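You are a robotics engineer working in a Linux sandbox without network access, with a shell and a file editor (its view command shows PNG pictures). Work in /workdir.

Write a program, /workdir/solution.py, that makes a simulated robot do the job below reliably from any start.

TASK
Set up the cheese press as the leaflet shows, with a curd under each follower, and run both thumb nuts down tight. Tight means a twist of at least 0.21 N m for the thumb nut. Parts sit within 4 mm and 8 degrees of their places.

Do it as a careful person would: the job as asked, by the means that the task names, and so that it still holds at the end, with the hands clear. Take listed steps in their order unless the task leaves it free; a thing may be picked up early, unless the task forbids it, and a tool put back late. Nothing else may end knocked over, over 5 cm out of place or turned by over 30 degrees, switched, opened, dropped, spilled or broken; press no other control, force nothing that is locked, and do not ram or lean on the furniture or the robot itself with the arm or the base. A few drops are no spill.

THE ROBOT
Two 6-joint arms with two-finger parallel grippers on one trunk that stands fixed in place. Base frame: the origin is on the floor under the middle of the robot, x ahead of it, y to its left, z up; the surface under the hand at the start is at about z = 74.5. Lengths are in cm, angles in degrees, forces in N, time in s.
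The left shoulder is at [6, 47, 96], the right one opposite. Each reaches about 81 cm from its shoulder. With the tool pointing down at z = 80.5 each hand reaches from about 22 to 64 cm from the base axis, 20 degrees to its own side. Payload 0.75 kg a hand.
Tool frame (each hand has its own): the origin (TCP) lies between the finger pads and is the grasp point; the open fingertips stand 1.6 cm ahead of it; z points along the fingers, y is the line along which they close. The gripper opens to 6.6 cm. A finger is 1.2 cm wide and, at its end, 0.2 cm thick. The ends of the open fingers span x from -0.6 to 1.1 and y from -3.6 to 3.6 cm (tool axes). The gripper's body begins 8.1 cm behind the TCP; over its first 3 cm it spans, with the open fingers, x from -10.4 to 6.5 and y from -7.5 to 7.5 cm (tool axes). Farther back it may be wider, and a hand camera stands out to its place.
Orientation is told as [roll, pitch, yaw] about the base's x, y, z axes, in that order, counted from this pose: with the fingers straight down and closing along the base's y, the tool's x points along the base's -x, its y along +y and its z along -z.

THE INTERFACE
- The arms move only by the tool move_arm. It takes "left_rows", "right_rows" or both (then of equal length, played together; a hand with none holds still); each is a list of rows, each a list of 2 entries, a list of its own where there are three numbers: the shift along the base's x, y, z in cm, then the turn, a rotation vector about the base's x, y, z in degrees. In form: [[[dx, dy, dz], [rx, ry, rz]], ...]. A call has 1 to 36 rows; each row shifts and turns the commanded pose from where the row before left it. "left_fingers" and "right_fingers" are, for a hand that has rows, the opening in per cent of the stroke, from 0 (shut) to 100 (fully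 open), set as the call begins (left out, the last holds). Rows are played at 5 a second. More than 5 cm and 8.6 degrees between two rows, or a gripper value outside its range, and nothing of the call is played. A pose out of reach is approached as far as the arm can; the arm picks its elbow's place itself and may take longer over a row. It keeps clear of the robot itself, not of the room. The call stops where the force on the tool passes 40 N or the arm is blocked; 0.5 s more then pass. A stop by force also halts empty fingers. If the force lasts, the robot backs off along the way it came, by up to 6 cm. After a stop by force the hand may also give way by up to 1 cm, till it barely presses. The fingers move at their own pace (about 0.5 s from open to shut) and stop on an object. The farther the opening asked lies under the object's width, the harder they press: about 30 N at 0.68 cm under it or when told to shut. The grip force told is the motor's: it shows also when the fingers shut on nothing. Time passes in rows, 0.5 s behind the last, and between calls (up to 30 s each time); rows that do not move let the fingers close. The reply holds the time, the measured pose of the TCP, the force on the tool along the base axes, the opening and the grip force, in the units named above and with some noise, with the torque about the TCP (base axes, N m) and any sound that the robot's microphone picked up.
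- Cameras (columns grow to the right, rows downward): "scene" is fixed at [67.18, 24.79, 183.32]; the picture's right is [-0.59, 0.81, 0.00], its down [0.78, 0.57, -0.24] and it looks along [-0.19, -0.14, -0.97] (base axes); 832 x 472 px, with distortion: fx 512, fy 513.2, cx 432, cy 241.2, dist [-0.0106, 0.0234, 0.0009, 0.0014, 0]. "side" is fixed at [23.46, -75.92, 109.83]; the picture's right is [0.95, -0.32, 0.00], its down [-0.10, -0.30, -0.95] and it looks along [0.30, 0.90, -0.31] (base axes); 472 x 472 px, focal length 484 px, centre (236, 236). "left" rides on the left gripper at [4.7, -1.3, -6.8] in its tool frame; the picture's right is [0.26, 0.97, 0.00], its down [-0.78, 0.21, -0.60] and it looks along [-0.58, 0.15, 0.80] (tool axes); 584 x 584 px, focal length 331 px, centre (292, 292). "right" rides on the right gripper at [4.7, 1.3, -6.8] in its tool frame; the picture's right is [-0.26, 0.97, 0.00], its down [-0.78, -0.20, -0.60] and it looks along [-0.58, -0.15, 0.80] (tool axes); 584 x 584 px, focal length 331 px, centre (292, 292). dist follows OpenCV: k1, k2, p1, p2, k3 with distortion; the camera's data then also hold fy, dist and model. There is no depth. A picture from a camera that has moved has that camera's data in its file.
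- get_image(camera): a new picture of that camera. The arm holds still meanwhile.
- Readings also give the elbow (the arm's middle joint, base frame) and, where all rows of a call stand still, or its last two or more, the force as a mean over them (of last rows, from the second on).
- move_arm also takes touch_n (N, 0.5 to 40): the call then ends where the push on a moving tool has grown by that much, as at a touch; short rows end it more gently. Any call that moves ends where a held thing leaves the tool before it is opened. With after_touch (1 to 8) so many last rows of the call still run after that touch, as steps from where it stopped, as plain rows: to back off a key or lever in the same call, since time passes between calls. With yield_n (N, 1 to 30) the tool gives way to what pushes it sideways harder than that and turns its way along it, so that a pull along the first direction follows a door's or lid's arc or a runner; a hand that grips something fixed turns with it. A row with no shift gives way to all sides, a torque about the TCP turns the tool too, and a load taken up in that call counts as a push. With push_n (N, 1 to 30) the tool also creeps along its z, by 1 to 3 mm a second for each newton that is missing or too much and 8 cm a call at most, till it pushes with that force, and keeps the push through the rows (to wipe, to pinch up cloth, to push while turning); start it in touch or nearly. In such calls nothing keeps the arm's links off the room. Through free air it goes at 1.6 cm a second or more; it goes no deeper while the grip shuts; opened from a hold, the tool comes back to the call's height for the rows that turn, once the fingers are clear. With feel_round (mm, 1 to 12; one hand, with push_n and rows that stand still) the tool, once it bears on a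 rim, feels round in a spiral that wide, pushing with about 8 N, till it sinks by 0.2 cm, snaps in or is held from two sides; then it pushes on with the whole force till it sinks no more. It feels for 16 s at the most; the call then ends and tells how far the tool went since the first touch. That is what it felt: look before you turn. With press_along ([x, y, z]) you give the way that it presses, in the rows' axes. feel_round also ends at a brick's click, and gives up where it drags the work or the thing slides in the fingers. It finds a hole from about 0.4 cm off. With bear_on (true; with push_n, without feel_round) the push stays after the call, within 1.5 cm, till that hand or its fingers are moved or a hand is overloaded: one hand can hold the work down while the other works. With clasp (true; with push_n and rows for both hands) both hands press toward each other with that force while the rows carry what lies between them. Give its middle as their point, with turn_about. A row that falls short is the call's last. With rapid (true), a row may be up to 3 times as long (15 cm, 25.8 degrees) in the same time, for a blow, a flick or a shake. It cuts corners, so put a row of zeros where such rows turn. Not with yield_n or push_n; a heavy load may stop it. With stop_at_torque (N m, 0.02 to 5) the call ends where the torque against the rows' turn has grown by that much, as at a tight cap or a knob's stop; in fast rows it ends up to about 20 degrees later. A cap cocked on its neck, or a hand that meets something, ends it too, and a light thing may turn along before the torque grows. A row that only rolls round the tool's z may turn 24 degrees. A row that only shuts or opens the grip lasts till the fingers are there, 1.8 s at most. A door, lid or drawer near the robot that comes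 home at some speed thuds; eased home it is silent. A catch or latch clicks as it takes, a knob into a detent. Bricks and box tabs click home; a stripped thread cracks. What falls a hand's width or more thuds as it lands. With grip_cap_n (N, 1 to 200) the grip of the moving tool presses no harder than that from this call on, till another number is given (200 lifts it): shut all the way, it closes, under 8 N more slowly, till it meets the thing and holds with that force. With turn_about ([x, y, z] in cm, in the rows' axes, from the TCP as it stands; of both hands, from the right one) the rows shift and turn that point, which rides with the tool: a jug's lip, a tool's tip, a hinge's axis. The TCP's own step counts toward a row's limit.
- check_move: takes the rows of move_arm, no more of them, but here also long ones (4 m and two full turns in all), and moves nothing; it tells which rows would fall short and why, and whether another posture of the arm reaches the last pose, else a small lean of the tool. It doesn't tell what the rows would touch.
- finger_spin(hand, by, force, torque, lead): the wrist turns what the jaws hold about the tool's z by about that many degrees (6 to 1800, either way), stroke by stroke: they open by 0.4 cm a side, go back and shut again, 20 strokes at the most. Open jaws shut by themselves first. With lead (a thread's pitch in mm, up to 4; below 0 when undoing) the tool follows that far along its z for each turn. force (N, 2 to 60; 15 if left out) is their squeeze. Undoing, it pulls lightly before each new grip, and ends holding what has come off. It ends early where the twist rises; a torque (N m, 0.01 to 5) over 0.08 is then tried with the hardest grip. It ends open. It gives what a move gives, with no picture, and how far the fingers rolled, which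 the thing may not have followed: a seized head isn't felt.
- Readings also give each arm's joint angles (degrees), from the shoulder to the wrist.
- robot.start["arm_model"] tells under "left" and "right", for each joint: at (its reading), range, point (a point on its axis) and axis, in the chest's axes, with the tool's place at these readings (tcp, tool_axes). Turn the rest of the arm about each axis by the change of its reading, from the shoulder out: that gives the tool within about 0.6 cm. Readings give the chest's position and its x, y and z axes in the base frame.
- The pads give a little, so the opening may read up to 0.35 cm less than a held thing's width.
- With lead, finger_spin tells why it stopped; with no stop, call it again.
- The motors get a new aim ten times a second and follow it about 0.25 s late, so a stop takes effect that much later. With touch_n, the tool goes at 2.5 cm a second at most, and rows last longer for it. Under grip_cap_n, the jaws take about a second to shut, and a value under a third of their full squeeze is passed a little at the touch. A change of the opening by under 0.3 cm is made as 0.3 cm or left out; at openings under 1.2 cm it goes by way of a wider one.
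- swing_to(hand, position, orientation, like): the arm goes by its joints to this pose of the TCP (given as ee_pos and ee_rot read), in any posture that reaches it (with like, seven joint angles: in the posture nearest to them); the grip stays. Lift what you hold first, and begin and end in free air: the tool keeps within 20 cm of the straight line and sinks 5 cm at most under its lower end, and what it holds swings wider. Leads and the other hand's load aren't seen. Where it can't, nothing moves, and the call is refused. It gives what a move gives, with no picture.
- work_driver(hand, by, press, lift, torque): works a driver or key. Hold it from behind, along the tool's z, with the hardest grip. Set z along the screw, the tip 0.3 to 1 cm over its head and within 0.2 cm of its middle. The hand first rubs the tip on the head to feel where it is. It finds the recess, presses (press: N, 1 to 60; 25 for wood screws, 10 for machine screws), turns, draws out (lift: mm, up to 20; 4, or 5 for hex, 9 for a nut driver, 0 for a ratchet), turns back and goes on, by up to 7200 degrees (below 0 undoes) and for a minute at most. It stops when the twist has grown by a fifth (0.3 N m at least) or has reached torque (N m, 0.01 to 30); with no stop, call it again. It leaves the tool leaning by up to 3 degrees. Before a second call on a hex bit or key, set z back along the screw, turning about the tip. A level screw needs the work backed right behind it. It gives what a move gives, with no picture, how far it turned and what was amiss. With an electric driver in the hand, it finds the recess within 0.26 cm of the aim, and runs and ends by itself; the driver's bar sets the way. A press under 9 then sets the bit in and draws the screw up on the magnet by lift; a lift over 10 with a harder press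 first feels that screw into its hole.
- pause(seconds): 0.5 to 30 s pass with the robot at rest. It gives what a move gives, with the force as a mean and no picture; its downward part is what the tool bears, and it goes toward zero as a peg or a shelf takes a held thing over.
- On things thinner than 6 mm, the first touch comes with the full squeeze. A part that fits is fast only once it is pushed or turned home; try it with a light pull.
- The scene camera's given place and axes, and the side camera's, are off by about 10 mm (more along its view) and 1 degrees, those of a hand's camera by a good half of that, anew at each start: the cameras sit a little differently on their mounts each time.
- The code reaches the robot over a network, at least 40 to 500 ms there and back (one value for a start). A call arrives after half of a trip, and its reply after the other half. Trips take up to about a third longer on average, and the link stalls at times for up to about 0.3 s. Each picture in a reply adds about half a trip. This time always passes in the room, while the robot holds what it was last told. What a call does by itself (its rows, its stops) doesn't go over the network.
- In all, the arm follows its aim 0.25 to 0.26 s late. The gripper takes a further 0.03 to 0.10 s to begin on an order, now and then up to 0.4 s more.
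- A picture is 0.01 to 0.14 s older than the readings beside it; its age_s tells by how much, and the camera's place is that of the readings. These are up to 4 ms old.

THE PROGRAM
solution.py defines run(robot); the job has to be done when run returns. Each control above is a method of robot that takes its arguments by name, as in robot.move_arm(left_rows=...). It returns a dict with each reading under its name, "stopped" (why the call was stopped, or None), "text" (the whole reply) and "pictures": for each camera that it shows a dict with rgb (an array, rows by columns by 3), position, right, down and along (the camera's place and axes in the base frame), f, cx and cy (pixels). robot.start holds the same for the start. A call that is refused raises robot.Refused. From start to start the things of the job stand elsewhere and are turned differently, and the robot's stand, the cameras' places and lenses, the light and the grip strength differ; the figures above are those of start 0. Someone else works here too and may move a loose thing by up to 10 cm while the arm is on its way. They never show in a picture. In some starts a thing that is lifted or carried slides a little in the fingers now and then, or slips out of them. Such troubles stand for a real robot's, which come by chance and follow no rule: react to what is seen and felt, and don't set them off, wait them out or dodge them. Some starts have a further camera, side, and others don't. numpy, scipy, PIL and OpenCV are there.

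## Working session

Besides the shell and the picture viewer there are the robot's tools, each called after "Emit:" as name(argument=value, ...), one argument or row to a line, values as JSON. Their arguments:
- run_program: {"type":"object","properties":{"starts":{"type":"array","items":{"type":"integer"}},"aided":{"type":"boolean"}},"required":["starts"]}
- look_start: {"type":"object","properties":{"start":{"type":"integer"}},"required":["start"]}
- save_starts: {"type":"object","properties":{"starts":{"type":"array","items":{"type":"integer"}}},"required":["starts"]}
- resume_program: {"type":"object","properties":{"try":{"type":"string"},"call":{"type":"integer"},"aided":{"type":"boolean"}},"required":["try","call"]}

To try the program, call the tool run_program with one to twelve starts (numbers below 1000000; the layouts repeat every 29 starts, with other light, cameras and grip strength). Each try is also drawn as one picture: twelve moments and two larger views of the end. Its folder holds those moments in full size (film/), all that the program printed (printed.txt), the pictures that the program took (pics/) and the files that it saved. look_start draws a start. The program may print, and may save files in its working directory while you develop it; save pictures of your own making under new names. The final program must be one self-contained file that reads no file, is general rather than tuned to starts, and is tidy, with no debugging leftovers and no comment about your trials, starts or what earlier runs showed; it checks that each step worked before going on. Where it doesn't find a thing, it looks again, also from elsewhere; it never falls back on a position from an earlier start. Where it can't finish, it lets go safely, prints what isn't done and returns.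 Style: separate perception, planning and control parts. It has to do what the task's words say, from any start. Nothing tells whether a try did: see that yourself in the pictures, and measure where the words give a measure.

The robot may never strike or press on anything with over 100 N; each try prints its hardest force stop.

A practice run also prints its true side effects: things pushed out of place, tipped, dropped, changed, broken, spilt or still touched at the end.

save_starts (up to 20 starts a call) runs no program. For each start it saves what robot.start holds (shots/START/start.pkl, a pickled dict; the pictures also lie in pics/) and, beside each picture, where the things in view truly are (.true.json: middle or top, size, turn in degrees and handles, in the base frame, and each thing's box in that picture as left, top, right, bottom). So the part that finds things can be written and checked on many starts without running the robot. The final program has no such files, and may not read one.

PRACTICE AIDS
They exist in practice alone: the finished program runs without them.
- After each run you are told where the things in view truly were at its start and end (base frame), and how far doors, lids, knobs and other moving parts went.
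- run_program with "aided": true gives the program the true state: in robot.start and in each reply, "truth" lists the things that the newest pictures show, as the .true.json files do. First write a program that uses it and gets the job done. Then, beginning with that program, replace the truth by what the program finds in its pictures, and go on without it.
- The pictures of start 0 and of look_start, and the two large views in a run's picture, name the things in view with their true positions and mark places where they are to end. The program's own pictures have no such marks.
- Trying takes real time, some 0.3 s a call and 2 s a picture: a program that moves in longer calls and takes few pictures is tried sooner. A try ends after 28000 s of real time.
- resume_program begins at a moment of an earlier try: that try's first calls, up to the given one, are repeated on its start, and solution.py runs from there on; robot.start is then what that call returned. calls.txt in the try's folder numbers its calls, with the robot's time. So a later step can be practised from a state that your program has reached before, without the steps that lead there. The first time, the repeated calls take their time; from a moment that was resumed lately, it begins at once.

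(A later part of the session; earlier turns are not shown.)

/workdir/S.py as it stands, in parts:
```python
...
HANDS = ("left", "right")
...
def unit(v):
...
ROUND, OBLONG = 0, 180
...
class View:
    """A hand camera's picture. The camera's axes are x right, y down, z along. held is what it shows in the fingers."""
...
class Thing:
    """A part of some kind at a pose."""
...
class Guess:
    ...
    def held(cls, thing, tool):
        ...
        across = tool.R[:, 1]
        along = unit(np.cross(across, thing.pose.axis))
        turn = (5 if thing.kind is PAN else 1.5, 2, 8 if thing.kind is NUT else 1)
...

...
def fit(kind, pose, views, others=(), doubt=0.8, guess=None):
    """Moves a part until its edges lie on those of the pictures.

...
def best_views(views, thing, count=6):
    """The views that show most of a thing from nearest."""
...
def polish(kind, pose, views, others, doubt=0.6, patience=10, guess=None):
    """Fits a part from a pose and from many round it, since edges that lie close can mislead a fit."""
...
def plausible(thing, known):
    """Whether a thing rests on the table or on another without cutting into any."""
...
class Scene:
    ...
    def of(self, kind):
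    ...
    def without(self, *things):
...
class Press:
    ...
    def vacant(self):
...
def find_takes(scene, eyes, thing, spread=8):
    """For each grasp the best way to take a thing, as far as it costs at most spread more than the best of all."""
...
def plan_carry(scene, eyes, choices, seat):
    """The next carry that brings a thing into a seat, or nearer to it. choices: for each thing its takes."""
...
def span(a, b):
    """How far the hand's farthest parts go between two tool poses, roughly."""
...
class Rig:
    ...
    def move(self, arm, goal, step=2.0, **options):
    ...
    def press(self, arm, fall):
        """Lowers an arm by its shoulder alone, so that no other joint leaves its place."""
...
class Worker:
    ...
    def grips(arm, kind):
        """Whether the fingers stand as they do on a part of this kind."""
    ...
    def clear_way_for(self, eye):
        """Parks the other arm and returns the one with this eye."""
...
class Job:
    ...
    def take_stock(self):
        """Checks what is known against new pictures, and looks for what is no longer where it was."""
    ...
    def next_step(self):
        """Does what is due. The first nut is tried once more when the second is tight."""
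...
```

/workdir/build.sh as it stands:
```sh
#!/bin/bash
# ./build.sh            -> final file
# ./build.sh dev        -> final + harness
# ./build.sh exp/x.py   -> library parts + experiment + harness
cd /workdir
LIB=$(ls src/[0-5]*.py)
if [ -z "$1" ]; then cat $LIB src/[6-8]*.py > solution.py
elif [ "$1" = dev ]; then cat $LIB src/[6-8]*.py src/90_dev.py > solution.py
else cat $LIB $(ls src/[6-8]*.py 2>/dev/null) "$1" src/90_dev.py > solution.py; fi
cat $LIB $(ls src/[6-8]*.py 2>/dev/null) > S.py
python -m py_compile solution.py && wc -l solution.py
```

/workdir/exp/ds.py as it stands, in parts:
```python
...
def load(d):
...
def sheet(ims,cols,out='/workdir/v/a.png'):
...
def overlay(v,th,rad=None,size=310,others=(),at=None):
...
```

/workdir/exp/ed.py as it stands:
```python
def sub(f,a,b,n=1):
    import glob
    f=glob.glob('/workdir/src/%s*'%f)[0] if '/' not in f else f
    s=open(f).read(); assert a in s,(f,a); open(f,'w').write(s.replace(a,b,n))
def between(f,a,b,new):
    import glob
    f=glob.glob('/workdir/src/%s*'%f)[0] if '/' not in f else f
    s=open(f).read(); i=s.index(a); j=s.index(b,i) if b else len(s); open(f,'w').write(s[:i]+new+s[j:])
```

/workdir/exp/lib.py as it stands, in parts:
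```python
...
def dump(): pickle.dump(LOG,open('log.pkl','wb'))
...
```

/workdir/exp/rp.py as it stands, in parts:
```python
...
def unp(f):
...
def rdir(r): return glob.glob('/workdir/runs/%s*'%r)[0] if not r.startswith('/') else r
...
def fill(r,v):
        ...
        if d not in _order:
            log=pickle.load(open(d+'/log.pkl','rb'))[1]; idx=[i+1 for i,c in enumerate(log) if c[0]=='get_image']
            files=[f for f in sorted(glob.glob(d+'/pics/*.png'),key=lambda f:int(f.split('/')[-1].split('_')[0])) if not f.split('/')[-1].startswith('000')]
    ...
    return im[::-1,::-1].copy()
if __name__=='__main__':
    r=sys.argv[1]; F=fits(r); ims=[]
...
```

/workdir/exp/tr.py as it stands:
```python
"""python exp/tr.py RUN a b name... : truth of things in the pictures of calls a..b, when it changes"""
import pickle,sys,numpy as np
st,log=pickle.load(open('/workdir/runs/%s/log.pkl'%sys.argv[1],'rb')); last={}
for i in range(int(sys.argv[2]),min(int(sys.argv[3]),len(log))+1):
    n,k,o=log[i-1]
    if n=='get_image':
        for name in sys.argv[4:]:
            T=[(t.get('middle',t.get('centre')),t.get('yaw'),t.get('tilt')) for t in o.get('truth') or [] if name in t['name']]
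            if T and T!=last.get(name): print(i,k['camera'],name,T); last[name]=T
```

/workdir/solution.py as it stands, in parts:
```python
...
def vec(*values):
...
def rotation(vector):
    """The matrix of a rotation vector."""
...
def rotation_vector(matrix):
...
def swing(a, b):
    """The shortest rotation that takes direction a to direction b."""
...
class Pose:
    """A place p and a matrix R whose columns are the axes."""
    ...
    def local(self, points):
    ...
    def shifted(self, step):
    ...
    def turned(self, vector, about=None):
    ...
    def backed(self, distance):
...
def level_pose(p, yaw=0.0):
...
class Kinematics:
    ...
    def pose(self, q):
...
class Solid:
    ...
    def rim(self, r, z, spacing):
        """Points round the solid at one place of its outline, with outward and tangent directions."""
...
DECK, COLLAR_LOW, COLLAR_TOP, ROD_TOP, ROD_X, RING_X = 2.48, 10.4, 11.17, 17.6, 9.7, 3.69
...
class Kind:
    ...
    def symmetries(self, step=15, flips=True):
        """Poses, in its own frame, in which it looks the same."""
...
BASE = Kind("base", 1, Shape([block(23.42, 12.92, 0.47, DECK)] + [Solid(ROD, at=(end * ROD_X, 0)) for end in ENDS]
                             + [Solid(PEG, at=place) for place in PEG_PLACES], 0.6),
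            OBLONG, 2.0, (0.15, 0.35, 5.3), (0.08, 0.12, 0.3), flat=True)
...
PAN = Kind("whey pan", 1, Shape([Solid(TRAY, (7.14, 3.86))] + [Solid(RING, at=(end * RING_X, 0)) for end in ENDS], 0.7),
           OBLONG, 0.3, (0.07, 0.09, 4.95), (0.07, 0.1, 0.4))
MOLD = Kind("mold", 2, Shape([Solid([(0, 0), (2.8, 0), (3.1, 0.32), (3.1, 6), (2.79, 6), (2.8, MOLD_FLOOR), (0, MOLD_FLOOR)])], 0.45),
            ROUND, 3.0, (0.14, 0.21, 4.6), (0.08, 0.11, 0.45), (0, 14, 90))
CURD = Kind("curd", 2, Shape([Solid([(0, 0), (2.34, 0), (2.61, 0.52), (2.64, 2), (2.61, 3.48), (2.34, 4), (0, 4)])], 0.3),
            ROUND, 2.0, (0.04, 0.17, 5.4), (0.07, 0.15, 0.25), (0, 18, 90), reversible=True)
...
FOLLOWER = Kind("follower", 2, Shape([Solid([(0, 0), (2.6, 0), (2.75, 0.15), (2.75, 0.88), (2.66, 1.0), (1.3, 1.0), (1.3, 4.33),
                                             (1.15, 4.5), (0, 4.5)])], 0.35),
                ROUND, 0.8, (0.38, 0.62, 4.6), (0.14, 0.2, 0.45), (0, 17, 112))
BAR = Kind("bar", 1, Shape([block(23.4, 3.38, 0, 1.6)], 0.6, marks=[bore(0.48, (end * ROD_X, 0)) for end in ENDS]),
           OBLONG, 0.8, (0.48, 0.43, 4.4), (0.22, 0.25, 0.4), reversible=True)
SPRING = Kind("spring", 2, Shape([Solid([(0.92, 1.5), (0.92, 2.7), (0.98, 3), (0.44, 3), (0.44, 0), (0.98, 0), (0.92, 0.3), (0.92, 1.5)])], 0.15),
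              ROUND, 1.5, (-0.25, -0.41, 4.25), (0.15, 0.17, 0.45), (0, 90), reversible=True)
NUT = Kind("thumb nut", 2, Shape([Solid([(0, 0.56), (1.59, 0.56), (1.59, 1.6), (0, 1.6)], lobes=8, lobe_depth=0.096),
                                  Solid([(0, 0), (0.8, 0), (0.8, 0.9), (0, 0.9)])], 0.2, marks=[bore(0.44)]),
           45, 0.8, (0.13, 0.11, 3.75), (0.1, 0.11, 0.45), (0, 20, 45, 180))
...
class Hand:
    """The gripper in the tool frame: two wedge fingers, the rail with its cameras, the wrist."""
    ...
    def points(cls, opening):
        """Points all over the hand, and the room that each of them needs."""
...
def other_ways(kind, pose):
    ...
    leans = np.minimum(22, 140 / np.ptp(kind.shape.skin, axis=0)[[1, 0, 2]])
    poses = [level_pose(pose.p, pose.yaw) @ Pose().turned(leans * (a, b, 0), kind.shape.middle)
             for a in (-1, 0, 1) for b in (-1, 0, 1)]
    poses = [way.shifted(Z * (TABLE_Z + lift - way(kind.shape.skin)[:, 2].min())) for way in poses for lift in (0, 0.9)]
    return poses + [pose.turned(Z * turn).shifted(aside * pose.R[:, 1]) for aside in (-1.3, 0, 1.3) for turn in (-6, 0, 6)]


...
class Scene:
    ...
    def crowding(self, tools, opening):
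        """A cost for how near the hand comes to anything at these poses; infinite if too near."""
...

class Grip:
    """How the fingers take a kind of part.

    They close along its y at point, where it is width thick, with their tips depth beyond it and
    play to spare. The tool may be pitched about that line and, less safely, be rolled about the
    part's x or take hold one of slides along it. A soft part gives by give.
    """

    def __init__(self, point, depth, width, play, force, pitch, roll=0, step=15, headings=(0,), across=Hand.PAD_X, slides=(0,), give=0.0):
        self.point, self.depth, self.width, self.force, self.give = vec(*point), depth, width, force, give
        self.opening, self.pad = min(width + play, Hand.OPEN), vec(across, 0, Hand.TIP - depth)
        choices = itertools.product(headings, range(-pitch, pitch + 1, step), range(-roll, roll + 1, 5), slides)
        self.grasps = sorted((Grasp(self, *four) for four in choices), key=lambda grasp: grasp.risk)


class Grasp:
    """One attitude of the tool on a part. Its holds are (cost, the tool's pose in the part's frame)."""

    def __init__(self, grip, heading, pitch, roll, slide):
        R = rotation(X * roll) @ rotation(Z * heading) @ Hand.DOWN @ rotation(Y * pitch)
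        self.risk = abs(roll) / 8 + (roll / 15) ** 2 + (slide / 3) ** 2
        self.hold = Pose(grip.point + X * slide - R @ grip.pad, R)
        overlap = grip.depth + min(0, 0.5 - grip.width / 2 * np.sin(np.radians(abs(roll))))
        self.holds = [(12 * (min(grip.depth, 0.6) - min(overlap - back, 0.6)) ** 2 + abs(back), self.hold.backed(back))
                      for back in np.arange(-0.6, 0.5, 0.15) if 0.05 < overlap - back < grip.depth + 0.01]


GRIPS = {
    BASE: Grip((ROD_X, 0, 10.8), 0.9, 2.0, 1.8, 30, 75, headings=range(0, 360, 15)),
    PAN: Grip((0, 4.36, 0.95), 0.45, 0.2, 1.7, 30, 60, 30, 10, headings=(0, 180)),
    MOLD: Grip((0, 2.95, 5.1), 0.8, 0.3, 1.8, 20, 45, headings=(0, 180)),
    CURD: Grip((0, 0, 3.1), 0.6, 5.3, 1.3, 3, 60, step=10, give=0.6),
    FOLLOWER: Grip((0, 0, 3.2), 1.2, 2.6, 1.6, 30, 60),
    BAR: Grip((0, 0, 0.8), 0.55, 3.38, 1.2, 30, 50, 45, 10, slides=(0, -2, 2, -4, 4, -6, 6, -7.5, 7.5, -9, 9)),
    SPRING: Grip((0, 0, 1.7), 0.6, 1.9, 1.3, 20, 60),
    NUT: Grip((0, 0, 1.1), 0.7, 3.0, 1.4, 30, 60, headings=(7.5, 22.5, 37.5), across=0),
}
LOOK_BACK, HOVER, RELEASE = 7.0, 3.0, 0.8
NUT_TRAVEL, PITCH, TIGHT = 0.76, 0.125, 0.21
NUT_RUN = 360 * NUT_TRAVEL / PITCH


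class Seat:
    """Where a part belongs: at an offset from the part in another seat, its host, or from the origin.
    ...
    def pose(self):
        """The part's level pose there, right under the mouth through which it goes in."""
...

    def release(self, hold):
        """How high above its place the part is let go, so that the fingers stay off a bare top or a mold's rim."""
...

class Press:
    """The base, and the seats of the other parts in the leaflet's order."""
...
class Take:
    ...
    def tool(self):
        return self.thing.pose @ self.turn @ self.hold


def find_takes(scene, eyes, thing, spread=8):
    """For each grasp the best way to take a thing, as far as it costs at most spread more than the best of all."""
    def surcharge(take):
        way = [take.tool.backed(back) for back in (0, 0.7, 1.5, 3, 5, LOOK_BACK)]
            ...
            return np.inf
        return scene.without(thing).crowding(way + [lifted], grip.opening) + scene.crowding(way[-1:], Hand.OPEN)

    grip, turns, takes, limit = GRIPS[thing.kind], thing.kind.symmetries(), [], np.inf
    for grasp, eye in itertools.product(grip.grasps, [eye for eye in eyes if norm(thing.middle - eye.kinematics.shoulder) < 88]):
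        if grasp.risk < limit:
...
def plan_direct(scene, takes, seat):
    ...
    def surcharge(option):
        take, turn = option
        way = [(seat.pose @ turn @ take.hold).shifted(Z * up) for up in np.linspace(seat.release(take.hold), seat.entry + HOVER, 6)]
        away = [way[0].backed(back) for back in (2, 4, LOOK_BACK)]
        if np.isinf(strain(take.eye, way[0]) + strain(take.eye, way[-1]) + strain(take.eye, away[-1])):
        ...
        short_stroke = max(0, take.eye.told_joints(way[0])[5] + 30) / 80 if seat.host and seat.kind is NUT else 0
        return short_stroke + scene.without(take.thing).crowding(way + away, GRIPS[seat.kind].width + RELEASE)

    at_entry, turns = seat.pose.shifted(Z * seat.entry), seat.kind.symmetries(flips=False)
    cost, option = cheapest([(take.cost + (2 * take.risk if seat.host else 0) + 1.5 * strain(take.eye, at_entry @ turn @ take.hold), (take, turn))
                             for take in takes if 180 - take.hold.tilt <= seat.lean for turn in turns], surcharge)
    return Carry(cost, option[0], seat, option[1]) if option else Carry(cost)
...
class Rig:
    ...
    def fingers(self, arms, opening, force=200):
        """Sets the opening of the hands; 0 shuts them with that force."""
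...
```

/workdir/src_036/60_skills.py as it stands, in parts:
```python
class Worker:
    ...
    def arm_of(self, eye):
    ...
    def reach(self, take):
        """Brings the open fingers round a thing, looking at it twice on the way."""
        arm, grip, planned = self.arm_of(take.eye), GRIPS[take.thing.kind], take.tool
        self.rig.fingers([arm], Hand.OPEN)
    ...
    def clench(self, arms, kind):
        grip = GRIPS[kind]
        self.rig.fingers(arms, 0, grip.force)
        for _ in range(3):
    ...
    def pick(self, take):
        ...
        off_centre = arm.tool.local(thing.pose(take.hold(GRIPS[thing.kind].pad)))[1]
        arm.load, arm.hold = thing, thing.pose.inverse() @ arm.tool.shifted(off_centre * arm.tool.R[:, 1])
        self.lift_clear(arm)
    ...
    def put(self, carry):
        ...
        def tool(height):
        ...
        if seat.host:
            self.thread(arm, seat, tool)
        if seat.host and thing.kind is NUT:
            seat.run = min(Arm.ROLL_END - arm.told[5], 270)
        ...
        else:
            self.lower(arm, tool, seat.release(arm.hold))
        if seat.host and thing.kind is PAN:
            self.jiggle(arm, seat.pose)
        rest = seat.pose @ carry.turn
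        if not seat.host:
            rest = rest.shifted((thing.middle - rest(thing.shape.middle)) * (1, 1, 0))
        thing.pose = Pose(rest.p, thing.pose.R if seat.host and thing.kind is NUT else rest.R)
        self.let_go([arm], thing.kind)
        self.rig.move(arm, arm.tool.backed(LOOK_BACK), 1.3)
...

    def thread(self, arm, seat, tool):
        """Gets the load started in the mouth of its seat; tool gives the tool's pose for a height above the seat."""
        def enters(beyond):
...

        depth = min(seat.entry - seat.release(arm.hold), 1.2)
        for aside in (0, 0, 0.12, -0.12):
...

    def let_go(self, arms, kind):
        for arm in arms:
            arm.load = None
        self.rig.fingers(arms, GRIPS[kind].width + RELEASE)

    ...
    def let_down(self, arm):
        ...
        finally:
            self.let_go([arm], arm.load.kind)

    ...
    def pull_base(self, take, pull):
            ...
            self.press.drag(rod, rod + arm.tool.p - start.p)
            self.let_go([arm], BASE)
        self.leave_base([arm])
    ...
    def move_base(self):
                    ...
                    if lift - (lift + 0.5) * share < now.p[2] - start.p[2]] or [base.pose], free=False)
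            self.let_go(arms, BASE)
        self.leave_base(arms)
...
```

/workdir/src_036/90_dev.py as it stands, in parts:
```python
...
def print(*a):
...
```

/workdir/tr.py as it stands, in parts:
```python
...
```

```bash
cd /workdir; export OMP_NUM_THREADS=1; PYTHONPATH=exp python - <<'E'
from ed import *
sub('10','''OBLONG, 0.8, (0.48, 0.43, 4.4), (0.22, 0.25, 0.4), reversible=True)''','''OBLONG, 0.8, (0.48, 0.43, 4.4), (0.22, 0.25, 0.4), (0, 90), reversible=True)''')
sub('30','''    poses = [level_pose(pose.p, pose.yaw) @ Pose().turned(leans * (a, b, 0), kind.shape.middle)
             for a in (-1, 0, 1) for b in (-1, 0, 1)]
''','''    turns = [leans * (a, b, 0) for a in (-1, 0, 1) for b in (-1, 0, 1)] + [X * lean for lean in kind.leans[1:]]
    poses = [level_pose(middle - kind.shape.middle, pose.yaw) @ Pose().turned(turn, kind.shape.middle) for turn in turns]
''')
between('40','class Grip:','class Seat:','''class Grip:
    """How the fingers take a kind of part.

    They close along its y, turned by side about its x, at point, where it is width thick, with
    their tips depth beyond it and play to spare. The tool may be pitched about that line and, less
    safely, be rolled about the part's x or take hold one of slides along it. A soft part gives by give.
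    """

    def __init__(self, point, depth, width, play, force, pitch, roll=0, step=15, headings=(0,), across=Hand.PAD_X,
                 slides=(0,), give=0.0, side=0):
        self.point, self.depth, self.width, self.force, self.give, self.side = vec(*point), depth, width, force, give, side
        self.opening, self.pad = min(width + play, Hand.OPEN), vec(across, 0, Hand.TIP - depth)
        choices = itertools.product(headings, range(-pitch, pitch + 1, step), range(-roll, roll + 1, 5), slides)
        self.grasps = sorted((Grasp(self, *four) for four in choices), key=lambda grasp: grasp.risk)

    def fits(self, opening):
        """Whether shut fingers stand as they do in this grip."""
        return max(self.width - self.give - 0.6, 0.1) < opening < self.width - self.give + 0.5


class Grasp:
    """One attitude of the tool on a part. Its holds are (cost, the tool's pose in the part's frame)."""

    def __init__(self, grip, heading, pitch, roll, slide):
        R = rotation(X * (grip.side + roll)) @ rotation(Z * heading) @ Hand.DOWN @ rotation(Y * pitch)
        self.risk = abs(roll) / 8 + (roll / 15) ** 2 + (slide / 3) ** 2
        self.hold = Pose(grip.point + X * slide - R @ grip.pad, R)
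        overlap = grip.depth + min(0, 0.5 - grip.width / 2 * np.sin(np.radians(abs(roll))))
        self.holds = [(12 * (min(grip.depth, 0.6) - min(overlap - back, 0.6)) ** 2 + abs(back), self.hold.backed(back))
                      for back in np.arange(-0.6, 0.5, 0.15) if 0.05 < overlap - back < grip.depth + 0.01]


GRIPS = {
    BASE: Grip((ROD_X, 0, 10.8), 0.9, 2.0, 1.8, 30, 75, headings=range(0, 360, 15)),
    PAN: Grip((0, 4.36, 0.95), 0.45, 0.2, 1.7, 30, 60, 30, 10, headings=(0, 180)),
    MOLD: Grip((0, 2.95, 5.1), 0.8, 0.3, 1.8, 20, 45, headings=(0, 180)),
    CURD: Grip((0, 0, 3.1), 0.6, 5.3, 1.3, 3, 60, step=10, give=0.6),
    FOLLOWER: Grip((0, 0, 3.2), 1.2, 2.6, 1.6, 30, 60),
    BAR: Grip((0, 0, 0.8), 0.55, 3.38, 1.2, 30, 50, 45, 10, slides=(0, -2, 2, -4, 4, -6, 6, -7.5, 7.5, -9, 9)),
    SPRING: Grip((0, 0, 1.7), 0.6, 1.9, 1.3, 20, 60),
    NUT: Grip((0, 0, 1.1), 0.7, 3.0, 1.4, 30, 60, headings=(7.5, 22.5, 37.5), across=0),
}
BAR_BY_FACES = Grip((0, 0.5, 0.8), 0.8, 1.6, 2.2, 30, 40, 30, 10, slides=(0, -2, 2, -4, 4, -6, 6), side=-90)
BAR_TIPPED = [turn @ Pose().turned(X * 45, -1.69 * Y) @ same for turn in BAR.symmetries(flips=False) for same in BAR.symmetries()]
LOOK_BACK, HOVER, RELEASE = 7.0, 3.0, 0.8
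NUT_TRAVEL, PITCH, TIGHT = 0.76, 0.125, 0.21
NUT_RUN = 360 * NUT_TRAVEL / PITCH


def grips_for(kind):
    return [GRIPS[kind]] + [BAR_BY_FACES] * (kind is BAR)


def grip_at(kind, hold):
    """The grip that the fingers have on a part at a hold."""
    return BAR_BY_FACES if kind is BAR and abs(hold.R[2, 1]) > 0.8 else GRIPS[kind]


''')
between('40','    def release(self, hold):','class Press:','''    def turns(self, take):
        """The poses, from this place, in which a part may be let go. A bar held by its faces is tipped, so that it falls flat."""
        if take.grip is BAR_BY_FACES:
            return [] if self.host else BAR_TIPPED
        return self.kind.symmetries(flips=False) if 180 - take.hold.tilt <= self.lean else []

    def release(self, turn, hold):
        """How high above its place the part is let go, so that the fingers stay off a bare top or a mold's rim."""
        lowest = (turn @ hold)(Hand.points(grip_at(self.kind, hold).width + RELEASE)[0])[:, 2].min()
        if self.host is None:
            return max(0, 0.2 - lowest)
        return max(0, self.entry + 0.65 - lowest) if self.kind is CURD else 0


''')
sub('40','''        return self.thing.pose @ self.turn @ self.hold
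''','''        return self.thing.pose @ self.turn @ self.hold

    @property
    def grip(self):
        return grip_at(self.thing.kind, self.hold)
''')
sub('40','crowding(way + [lifted], grip.opening)','crowding(way + [lifted], take.grip.opening)')
sub('40','''    grip, turns, takes, limit = GRIPS[thing.kind], thing.kind.symmetries(), [], np.inf
    for grasp, eye in itertools.product(grip.grasps, [eye''','''    turns, takes, limit = thing.kind.symmetries(), [], np.inf
    grasps = sorted((grasp for grip in grips_for(thing.kind) for grasp in grip.grasps), key=lambda grasp: grasp.risk)
    for grasp, eye in itertools.product(grasps, [eye''')
sub('40','''        self.grasps = sorted((Grasp(self, *four) for four in choices), key=lambda grasp: grasp.risk)''','''        self.grasps = [Grasp(self, *four) for four in choices]''')
sub('40','''        way = [(seat.pose @ turn @ take.hold).shifted(Z * up) for up in np.linspace(seat.release(take.hold), seat.entry + HOVER, 6)]
''','''        heights = np.linspace(seat.release(turn, take.hold), seat.entry + HOVER, 6)
        way = [(seat.pose @ turn @ take.hold).shifted(Z * height) for height in heights]
''')
sub('40','crowding(way + away, GRIPS[seat.kind].width + RELEASE)','crowding(way + away, take.grip.width + RELEASE)')
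sub('40','''    at_entry, turns = seat.pose.shifted(Z * seat.entry), seat.kind.symmetries(flips=False)
''','''    at_entry = seat.pose.shifted(Z * seat.entry)
''')
sub('40','for take in takes if 180 - take.hold.tilt <= seat.lean for turn in turns], surcharge)','for take in takes for turn in seat.turns(take)], surcharge)')
sub('60','arm, grip, planned = self.arm_of(take.eye), GRIPS[take.thing.kind], take.tool','arm, grip, planned = self.arm_of(take.eye), take.grip, take.tool')
between('60','''        grip = GRIPS[kind]
        return max(''','        arm.load, arm.hold = thing,','''        return any(grip.fits(arm.opening) for grip in grips_for(kind))

    def pick(self, take):
        """Takes a thing up and returns the take as it has turned out. A bar that leans may roll onto its edge in the fingers."""
        arm, thing = self.arm_of(take.eye), take.thing
        self.reach(take)
        self.clench([arm], thing.kind)
        thing.pose = thing.pose @ take.turn
        if thing.kind is BAR and BAR_BY_FACES.fits(arm.opening):
            across = arm.tool.R[:, 1] * np.sign(arm.tool.R[:, 1] @ thing.pose.axis)
            thing.pose = thing.pose.turned(rotation_vector(swing(thing.pose.axis, across)), thing.middle)
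        off_centre = arm.tool.local(thing.pose(take.hold(take.grip.pad)))[1]
''')
sub('60','self.thread(arm, seat, tool)\n','self.thread(arm, seat, tool, seat.release(carry.turn, arm.hold))\n')
sub('60','self.lower(arm, tool, seat.release(arm.hold))','self.lower(arm, tool, seat.release(carry.turn, arm.hold))')
sub('60','''        rest = seat.pose @ carry.turn
        if not seat.host:
            rest = rest.shifted((thing.middle - rest(thing.shape.middle)) * (1, 1, 0))
''','''        rest = seat.pose if carry.turn in BAR_TIPPED else seat.pose @ carry.turn
        if not seat.host:
            rest = rest.shifted((thing.middle - (seat.pose @ carry.turn)(thing.shape.middle)) * (1, 1, 0))
''')
sub('60','self.let_go([arm], thing.kind)','self.let_go([arm], carry.take.grip)')
sub('60','''    def thread(self, arm, seat, tool):
        """Gets the load started in the mouth of its seat; tool gives the tool's pose for a height above the seat."""''','''    def thread(self, arm, seat, tool, release):
        """Gets the load started in the mouth of its seat; tool gives the tool's pose for a height above the seat."""''')
sub('60','depth = min(seat.entry - seat.release(arm.hold), 1.2)','depth = min(seat.entry - release, 1.2)')
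sub('60','''    def let_go(self, arms, kind):''','''    def let_go(self, arms, grip):''')
sub('60','self.rig.fingers(arms, GRIPS[kind].width + RELEASE)','self.rig.fingers(arms, grip.width + RELEASE)')
sub('60','self.let_go([arm], arm.load.kind)','self.let_go([arm], grip_at(arm.load.kind, arm.hold))')
sub('60','self.let_go([arm], BASE)','self.let_go([arm], GRIPS[BASE])')
sub('60','self.let_go(arms, BASE)','self.let_go(arms, GRIPS[BASE])')
E
./build.sh; python exp/lint.py solution.py; sed -n 88,125p src/60_skills.py
```

```text
2355 solution.py
longest 146
        off = take.tool.local(arm.tool(tips)) - tips
        if norm(off[:, :2]).max() > 0.5 or not -0.5 < off[:, 2].mean() < 0.9:
            raise Surprise(f"the fingers do not get round the {take.thing.kind.name}")

    def clench(self, arms, kind):
        grip = GRIPS[kind]
        self.rig.fingers(arms, 0, grip.force)
        for _ in range(3):
            if not grip.give and all(arm.opening < grip.width + 0.1 for arm in arms):
                break
            self.rig.call("pause", seconds=0.5)
        if not all(self.grips(arm, kind) for arm in arms):
            raise Setback(f"the fingers have missed the {kind.name}")

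    @staticmethod
    def grips(arm, kind):
        """Whether the fingers stand as they do on a part of this kind."""
        return any(grip.fits(arm.opening) for grip in grips_for(kind))

    def pick(self, take):
        """Takes a thing up and returns the take as it has turned out. A bar that leans may roll onto its edge in the fingers."""
        arm, thing = self.arm_of(take.eye), take.thing
        self.reach(take)
        self.clench([arm], thing.kind)
        thing.pose = thing.pose @ take.turn
        if thing.kind is BAR and BAR_BY_FACES.fits(arm.opening):
            across = arm.tool.R[:, 1] * np.sign(arm.tool.R[:, 1] @ thing.pose.axis)
            thing.pose = thing.pose.turned(rotation_vector(swing(thing.pose.axis, across)), thing.middle)
        off_centre = arm.tool.local(thing.pose(take.hold(take.grip.pad)))[1]
        arm.load, arm.hold = thing, thing.pose.inverse() @ arm.tool.shifted(off_centre * arm.tool.R[:, 1])
        self.lift_clear(arm)
        self.measure_load(arm, self.rig.look(arm))
        return Take(0, arm.eye, thing, Pose(), arm.hold, take.risk)

    def lift(self, arm, height):
        goal = arm.tool.shifted(height * Z)
        for _ in range(3):
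            if goal.p[2] - arm.tool.p[2] > 0.6:
```

```bash
cd /workdir; export OMP_NUM_THREADS=1; PYTHONPATH=exp python - <<'E'
from ed import *
sub('25','along = unit(np.cross(across, thing.pose.axis))','along = thing.pose.R[:, 0] if thing.kind.period == OBLONG else unit(np.cross(across, thing.pose.axis))')
sub('60','if not grip.give and all(arm.opening < grip.width + 0.1 for arm in arms):','if not grip.give and all(self.grips(arm, kind) and arm.opening < grip.width + 0.1 for arm in arms):')
E
./build.sh; ls runs/033_start26/ck_2[3-7]*; cat > exp/q3.py <<'E'
from rp import *
k=unp(rdir('033_start26')+'/ck_251.pkl')
sc=k.worker.scene; seat=k.worker.press.vacant()[0]; eyes=k.rig.eyes; bar=sc.of(BAR)[0]
def show(tag):
    t=time.time(); T=find_takes(sc,eyes,bar); c=plan_carry(sc,eyes,[T],seat); tk=c.take
    print(tag,len(T),'take %.1f'%tk.cost,'faces' if tk.grip is BAR_BY_FACES else 'width',tk.hold.p,'tool tilt %.0f'%(180-tk.tool.tilt),'carry %.1f'%c.cost,c.seat.pose.p,round(c.seat.pose.yaw),'tilt at release %.0f'%(180-(c.seat.pose@c.turn@tk.hold).tilt),'rel',c.seat.release(c.turn,tk.hold),'%.1fs'%(time.time()-t))
show('leaning')
for x,y,yaw in ((68.8,-32.3,90),(70,-25,90),(60,-44,20),(50,-5,70),(40,-44,0)):
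    bar.pose=Pose((x,y,74.5+1.69),rotation(Z*yaw)@rotation(X*90))@Pose(-0.8*Z)
    try: show((x,y,yaw))
    except Setback as e: print((x,y,yaw),e)
E
python exp/q3.py
```

```text
2355 solution.py
runs/033_start26/ck_230.pkl
runs/033_start26/ck_251.pkl
runs/033_start26/ck_270.pkl
leaning 17 take 15.1 faces [6.71 1.43 0.26] tool tilt 38 carry 21.6 [ 54.  -24.   75.5] 0 tilt at release 25 rel 0 34.7s
(68.8, -32.3, 90) 67 take 5.1 faces [0.51 1.64 1.11] tool tilt 18 carry 12.3 [ 48.  -24.   75.5] 60 tilt at release 31 rel 0 31.5s
(70, -25, 90) 69 take 6.8 faces [2.46 1.33 1.1 ] tool tilt 22 carry 13.5 [ 48.  -24.   75.5] 60 tilt at release 27 rel 0 28.4s
(60, -44, 20) 402 take 0.8 faces [0.3  1.3  0.87] tool tilt 5 carry 9.3 [ 56.  -46.   74.5] 0 tilt at release 40 rel 0 6.2s
(50, -5, 70) 432 take 1.0 faces [0.16 1.34 0.73] tool tilt 11 carry 9.7 [ 48.  -24.   75.5] 60 tilt at release 41 rel 0 8.6s
(40, -44, 0) 440 take 0.8 faces [0.3  1.3  0.73] tool tilt 5 carry 9.3 [ 54.  -46.   74.5] 0 tilt at release 40 rel 0 6.9s
```

```bash
cd /workdir; cat > exp/g1.py <<'E'


def experiment(job):
    job.troubles = Setback, SPY.Refused
    for _ in range(5):
        try:
            job.next_step()
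        except Setback as e:
            print("Setback", e); job.take_stock()
        if job.worker.press.seats[7].part: break
E
./build.sh exp/g1.py; echo 033_start26 > resume.txt
```

```text
2479 solution.py
```

Emit:
resume_program(
  try="033_start26",
  call=251,
  aided=true,
)

```text
start 26: the program ran to its end; ended at 687 s after 51 calls; force stops 0; side effects: none; picture: runs/038_start26/film.png
truly, at the start (base frame, cm): cheese press base middle [48.0, 7.5, 83.3], turned -50.0 degrees; whey pan middle [66.1, 42.3, 76.3], turned -40.0 degrees; cheese mold middle [47.5, 44.8, 78.5], turned -85.0 degrees; cheese curd middle [51.6, -14.5, 77.5], turned 175.0 degrees; follower middle [36.2, -16.6, 76.7], turned -7.0 degrees; cheese mold middle [50.3, 35.4, 78.5], turned -90.0 degrees; cheese curd middle [55.5, -24.5, 77.5], turned -90.0 degrees; follower middle [44.1, -17.9, 77.7], turned -173.0 degrees; press bar middle [68.3, -32.4, 76.0], turned -90.0 degrees; press spring middle [49.4, 24.6, 77.0], turned -27.0 degrees; press spring middle [45.4, 23.8, 77.0], turned 40.0 degrees; thumb nut middle [53.3, -30.9, 76.3], turned 84.0 degrees; thumb nut middle [48.4, -36.6, 76.3], turned -162.0 degrees; second cheese press parts board middle [53.5, -24.0, 75.4], turned -90.0 degrees; first cheese press parts board middle [53.8, 36.9, 75.6], turned -90.0 degrees
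truly, at the end (base frame, cm): cheese press base middle [31.7, 2.0, 83.3], turned -81.0 degrees; whey pan middle [31.7, 2.0, 77.8], turned -82.0 degrees; cheese mold middle [32.2, -1.7, 80.4], turned -86.0 degrees; cheese curd middle [31.2, 5.7, 79.8], turned 127.0 degrees; follower middle [32.1, -1.8, 84.0], turned -20.0 degrees; cheese mold middle [31.2, 5.6, 80.4], turned 37.0 degrees; cheese curd middle [32.0, -1.7, 79.8], turned -87.0 degrees; follower middle [31.2, 5.6, 84.0], turned -73.0 degrees; press bar middle [31.8, 2.0, 87.1], turned -81.0 degrees; press spring middle [49.4, 24.6, 77.0], turned -27.0 degrees; press spring middle [45.4, 23.8, 77.0], turned 40.0 degrees; thumb nut middle [53.3, -30.9, 76.3], turned 84.0 degrees; thumb nut middle [48.4, -36.6, 76.3], turned -162.0 degrees; first cheese press parts board middle [53.8, 36.9, 75.6], turned -90.0 degrees; second cheese press parts board middle [53.5, -24.0, 75.4], turned -90.0 degrees
```

```bash
cd /workdir; sed -E 's/ +/ /g' runs/038_start26/dev.txt | cut -c1-150 | head -34; export OMP_NUM_THREADS=1; python exp/tr.py 038_start26 1 36 bar
```

```text
resumed /workdir/runs/033_start26/ck_251.pkl
checkpoint 251 time 539.0 cpu 1
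[0 539s] REACH right bar lean 118 roll -60 p [6.71 1.43 0.26] cost 15.1 tool tilt 38
 fit#0 bar n1 sup 0.56 k0/2 moved [0.08 0.11 0.01] turned [-0. -0.2 0.2] tilt 26.6 at [ 68.56 -32.31 75.99]
 fit#1 bar n2 sup 0.52 k0/14 moved [ 0.01 0. -0. ] turned [ 0. -0. 0.] tilt 26.6 at [ 68.56 -32.31 75.99]
 fit#2 bar n1 sup 0.49 k10/13 moved [ 0. -0. -0.] turned [0. 0. 0.] tilt 26.6 at [ 68.56 -32.31 75.98]
 settle right: 0 calls, miss 0.05 -> 0.05 off [ 0.01 -0.04 0.1 ] rot [ 0.2 -0.1 -0.4]
 play [8 585s] right rows 5 free False at [ 67.52 -39.04 77.19] off [ 0.01 -0.03 0.11] F [-5.3, 0.5, 0.9]
 width [(1.52, 28.1)]
 play [10 589s] right rows 5 free True at [ 67.56 -39.2 79.58] off [-0.26 -0.16 -0.44] F [8.5, -0.4, -3.8]
 fit#3 bar n1 sup 0.46 k2/14 moved [ 0.25 -0.01 0.03] turned [ 0.1 -1.1 -0.7] tilt 125.0 at [ 68.64 -32.49 77.8 ]
[11 589s] PUT bar lean 91 roll -89 p [6.74 1.97 0.7 ] to [ 54. -24. 75.5] RELAY cost 5.3
 play [14 610s] right rows 8 free False at [ 47.36 -23.72 78.73] off [0.09 0.02 0.1 ] F [1.8, 1.8, -0.5]
 fit#4 bar n1 sup 0.74 k0/2 moved [-0.12 -0.24 -0.01] turned [-0.1 0.3 0.9] tilt 0.3 at [ 53.96 -24.25 76.29]
 PUT off [-0.05 -0.25 -0.01] tilt 0.3
checkpoint 269 time 615.5 cpu 34
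[18 616s] REACH right bar lean 0 roll 0 p [0.3 0. 1.85] cost 0.1 tool tilt 0
 fit#5 bar n1 sup 0.54 k3/14 moved [0. 0.1 0.05] turned [-0.2 0.1 0.2] tilt 0.5 at [ 53.96 -24.15 76.33]
 fit#6 bar n2 sup 0.58 k0/2 moved [-0.01 0.02 0.02] turned [-0. -0.1 0. ] tilt 0.4 at [ 53.95 -24.13 76.35]
 fit#7 bar n1 sup 0.64 k0/1 moved [-0.01 0. 0. ] turned [-0. -0.1 0. ] tilt 0.4 at [ 53.93 -24.12 76.35]
 settle right: 0 calls, miss 0.10 -> 0.10 off [-0.12 0.03 -0.09] rot [ 0. 0.3 -0.1]
 play [27 644s] right rows 5 free False at [ 54.29 -24.12 77.51] off [ 0.04 -0. 0.16] F [-8.0, -3.6, -0.5]
 width [(3.33, 27.9)]
 fit#8 bar n1 sup 0.75 k0/2 moved [ 0. 0.04 -0.01] turned [ 0.4 -0.3 0.1] tilt 0.2 at [ 53.96 -24.15 78.53]
[30 648s] PUT bar lean 1 roll -1 p [ 0.36 -0.02 2.02] to [31.88 1.95 86.28] cost 0.8
 fit#9 bar n1 sup 0.60 k0/2 moved [ 0.01 -0.01 -0.01] turned [0.1 0.1 0.1] tilt 0.5 at [31.98 2.04 95.99]
 fit#10 base n1 sup 0.75 k0/2 moved [ 0.06 -0.02 -0.01] turned [ 0. -0. 0.2] tilt 0.2 at [31.91 1.93 83.29]
 fit#11 bar n1 sup 0.57 k0/2 moved [ 0. -0.01 -0. ] turned [ 0. 0. -0.] tilt 0.4 at [32.03 1.8 93.44]
 fit#12 base n2 sup 0.74 k0/2 moved [-0.01 -0. -0.01] turned [ 0. -0. -0.] tilt 0.2 at [31.9 1.93 83.28]
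 settle right: 9 calls, miss 0.07 -> 0.06 off [0.05 0.02 0.13] rot [-0.3 1. 0.1]
 play [45 677s] right rows 4 free False at [31.92 2.36 92.85] off [-0.01 0.11 0.23] F [3.3, 7.1, 2.3]
 play [46 680s] right rows 10 free False at [31.89 2.36 89.52] off [0.01 0.06 1.33] F [3.6, 5.9, 11.2]
 play [47 682s] right rows 4 free False at [31.9 2.41 88.56] off [0.02 0.11 0.36] F [-5.8, -6.3, -1.9]
 fit#13 base n1 sup 0.66 k1/2 moved [-0.09 0.01 0.02] turned [ 0.1 -0.5 -0.2] tilt 0.3 at [31.82 1.94 83.3 ]
3 right bar [([68.3, -32.4, 76.0], -90.0, 27)]
11 right bar [([68.2, -32.5, 78.0], -90.0, 56)]
18 right bar [([53.7, -24.2, 76.3], -179.0, 0)]
30 right bar [([53.7, -24.2, 78.5], -179.0, 0)]
32 right bar [([31.8, 2.1, 95.9], -81.0, 0)]
34 right bar [([31.9, 1.8, 93.4], -81.0, 1)]
```

```bash
cd /workdir; cat > exp/g2.py <<'E'


def experiment(job):
    job.troubles = Setback, SPY.Refused
    w = job.worker; bar = w.scene.of(BAR)[0]
    take = min(find_takes(w.scene, job.rig.eyes, bar), key=lambda t: t.cost)
    arm = w.clear_way_for(take.eye); w.pick(take)
    poses = [Pose((68.9, -32.4, 74.5 + 1.69), rotation(Z * y) @ rotation(X * r)) @ Pose(-0.8 * Z) for y in (90, -90) for r in (90, -90)]
    goal = min(poses, key=lambda p: span(p, bar.pose))
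    goal = goal.turned(-Y * 15)
    w.rig.move(arm, (goal @ arm.hold).shifted(1.0 * Z), 1.0)
    w.rig.move(arm, goal @ arm.hold, 0.5, free=False)
    w.let_go([arm], BAR_BY_FACES); w.rig.fingers([arm], 4)
    bar.pose = level_pose((63.8, -24, 76.3), 90)
    job.take_stock()
    for _ in range(5):
        try:
            job.next_step()
        except Setback as e:
            print("Setback", e); job.take_stock()
        if job.worker.press.seats[7].part: break
E
./build.sh exp/g2.py
```

```text
2490 solution.py
```

Emit:
resume_program(
  try="033_start26",
  call=251,
  aided=true,
)

```text
start 26: the program ran to its end; ended at 893 s after 138 calls; force stops 0; side effects: none; picture: runs/039_start26/film.png
truly, at the start (base frame, cm): cheese press base middle [48.0, 7.5, 83.3], turned -50.0 degrees; whey pan middle [66.1, 42.3, 76.3], turned -40.0 degrees; cheese mold middle [47.5, 44.8, 78.5], turned -85.0 degrees; cheese curd middle [51.6, -14.5, 77.5], turned 175.0 degrees; follower middle [36.2, -16.6, 76.7], turned -7.0 degrees; cheese mold middle [50.3, 35.4, 78.5], turned -90.0 degrees; cheese curd middle [55.5, -24.5, 77.5], turned -90.0 degrees; follower middle [44.1, -17.9, 77.7], turned -173.0 degrees; press bar middle [68.3, -32.4, 76.0], turned -90.0 degrees; press spring middle [49.4, 24.6, 77.0], turned -27.0 degrees; press spring middle [45.4, 23.8, 77.0], turned 40.0 degrees; thumb nut middle [53.3, -30.9, 76.3], turned 84.0 degrees; thumb nut middle [48.4, -36.6, 76.3], turned -162.0 degrees; second cheese press parts board middle [53.5, -24.0, 75.4], turned -90.0 degrees; first cheese press parts board middle [53.8, 36.9, 75.6], turned -90.0 degrees
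truly, at the end (base frame, cm): cheese press base middle [31.7, 1.9, 83.3], turned -81.0 degrees; whey pan middle [31.7, 2.0, 77.8], turned -82.0 degrees; cheese mold middle [32.2, -1.8, 80.4], turned -86.0 degrees; follower middle [32.1, -1.8, 84.0], turned -20.0 degrees; cheese mold middle [31.2, 5.6, 80.4], turned 37.0 degrees; follower middle [31.2, 5.6, 84.0], turned -73.0 degrees; press bar middle [69.2, -32.6, 76.2], turned -89.0 degrees; press spring middle [49.4, 24.6, 77.0], turned -27.0 degrees; press spring middle [45.4, 23.8, 77.0], turned 40.0 degrees; thumb nut middle [53.3, -30.9, 76.3], turned 84.0 degrees; first cheese press parts board middle [53.8, 36.9, 75.6], turned -90.0 degrees; second cheese press parts board middle [53.5, -24.0, 75.4], turned -90.0 degrees
<run_path>.Setback: a bar is not to be seen
```

```bash
cd /workdir; sed -E 's/ +/ /g' runs/039_start26/dev.txt | grep -E "bar|SETB|width|ERR" | cut -c1-150 | head -34; export OMP_NUM_THREADS=1; python exp/tr.py 039_start26 1 100 bar
```

```text
[0 539s] REACH right bar lean 118 roll -60 p [6.71 1.43 0.26] cost 15.1 tool tilt 38
 fit#0 bar n1 sup 0.57 k0/2 moved [0.1 0.08 0.01] turned [-0. -0.3 0.2] tilt 26.6 at [ 68.58 -32.33 75.99]
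 fit#1 bar n2 sup 0.53 k0/14 moved [ 0. 0. -0.] turned [ 0. -0. 0.] tilt 26.6 at [ 68.58 -32.33 75.99]
 fit#2 bar n1 sup 0.49 k0/13 moved [ 0. -0. -0.] turned [ 0. -0. 0.] tilt 26.6 at [ 68.58 -32.33 75.99]
 width [(1.52, 28.1)]
 fit#3 bar n1 sup 0.49 k13/14 moved [0.22 0.42 0.29] turned [ 2.1 -1. -0.4] tilt 125.1 at [ 68.69 -31.86 78.27]
 fit#5 bar n6 sup 0.12 k-1/14 moved [0. 0. 0.] turned [0. 0. 0.] tilt 0.0 at [ 63.8 -24. 77.1] FAILED
 identify bar [ 67.5 -32.5 75.4] -> None
 identify bar [ 70.75 -26.25 74.5 ] -> None
 identify bar [ 67.95 -19.72 76.19] -> None
 identify bar [ 65.2 -33.97 77.99] -> None
 identify bar [ 70.25 -32.75 75.4 ] -> None
 identify bar [ 69.5 -24.5 76.3] -> None
 identify bar [ 68.75 -45.5 74.5 ] -> None
 identify bar [ 65.95 -44.42 77.09] -> None
 fit#12 bar n4 sup 0.25 k-1/14 moved [0. 0. 0.] turned [0. 0. 0.] tilt 0.0 at [31.91 2. 87.04] FAILED
 identify bar [ 67.5 -32.5 75.4] -> None
 identify bar [ 70.75 -26.25 74.5 ] -> None
 identify bar [ 70.5 -32.75 74.5 ] -> None
 identify bar [ 68.2 -20.27 76.19] -> None
 identify bar [ 69.5 -24.5 76.3] -> None
 identify bar [ 69.21 -18.36 76.19] -> None
 identify bar [ 65.95 -44.42 77.09] -> None
 identify bar [ 66.7 -25.32 76.19] -> None
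 fit#20 bar n6 sup 0.20 k-1/14 moved [0. 0. 0.] turned [0. 0. 0.] tilt 0.0 at [31.9 2.01 87.01] FAILED
 identify bar [ 67.5 -32.5 75.4] -> None
 identify bar [ 70.75 -26.25 74.5 ] -> None
 identify bar [ 70.5 -32.75 74.5 ] -> None
 identify bar [ 67.95 -19.72 76.19] -> None
 identify bar [ 69.5 -24.5 76.3] -> None
 identify bar [ 65.45 -34.27 77.99] -> None
 identify bar [ 66.7 -25.32 76.19] -> None
 identify bar [ 23.25 -52.75 75.4 ] -> None
 fit#28 bar n6 sup 0.20 k-1/14 moved [0. 0. 0.] turned [0. 0. 0.] tilt 0.0 at [31.91 2. 87. ] FAILED
3 right bar [([68.3, -32.4, 76.0], -90.0, 27)]
11 right bar [([68.4, -32.3, 78.2], -92.0, 56)]
21 left bar [([69.2, -32.6, 76.2], -89.0, 90)]
```

```bash
cd /workdir; export OMP_NUM_THREADS=1; cat > exp/q4.py <<'E'
from rp import *
r='039_start26'
log=pickle.load(open(rdir(r)+'/log.pkl','rb'))[1]
import glob
k=unp(sorted(glob.glob(rdir(r)+'/ck_*'))[0]); eyes=k.rig.eyes
V=[]
for i,(n,a,o) in enumerate(log):
    if n=='get_image' and i>15:
        h=a['camera']; p=dict(o['pictures'][h]); 
        class T: rgb=None; index=i+1
        p['rgb']=fill(r,T).rgb; V.append(View(p,eyes[HANDS.index(h)],6.6))
print(len(V))
pickle.dump(None,open('/tmp/x','wb'))
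known=k.worker.scene.without(*k.worker.scene.of(BAR)).things
true=Pose((69.4,-32.6,76.2),rotation(Z*91)@rotation(X*90))@Pose(-0.8*Z)
if __name__=='__main__':
  for n in (26,52,78):
    W=best_views(V[:n],Thing(BAR,true)); p,s=polish(BAR,true,W,known); print(n,len(W),p(BAR.shape.middle),p.tilt,s, plausible(Thing(BAR,p),known))
  sheet([overlay(v,Thing(BAR,p),13,480,known) for v in W],3)
E
python exp/q4.py
```

```text
78
26 6 [ 69.43 -32.58  76.11] 89.28609583636691 0.36102240083851905 True
52 6 [ 69.4  -32.58  76.11] 90.47833806460623 0.3635463546310106 True
78 6 [ 69.42 -32.59  76.11] 89.81420764674705 0.38103411208317367 True
```

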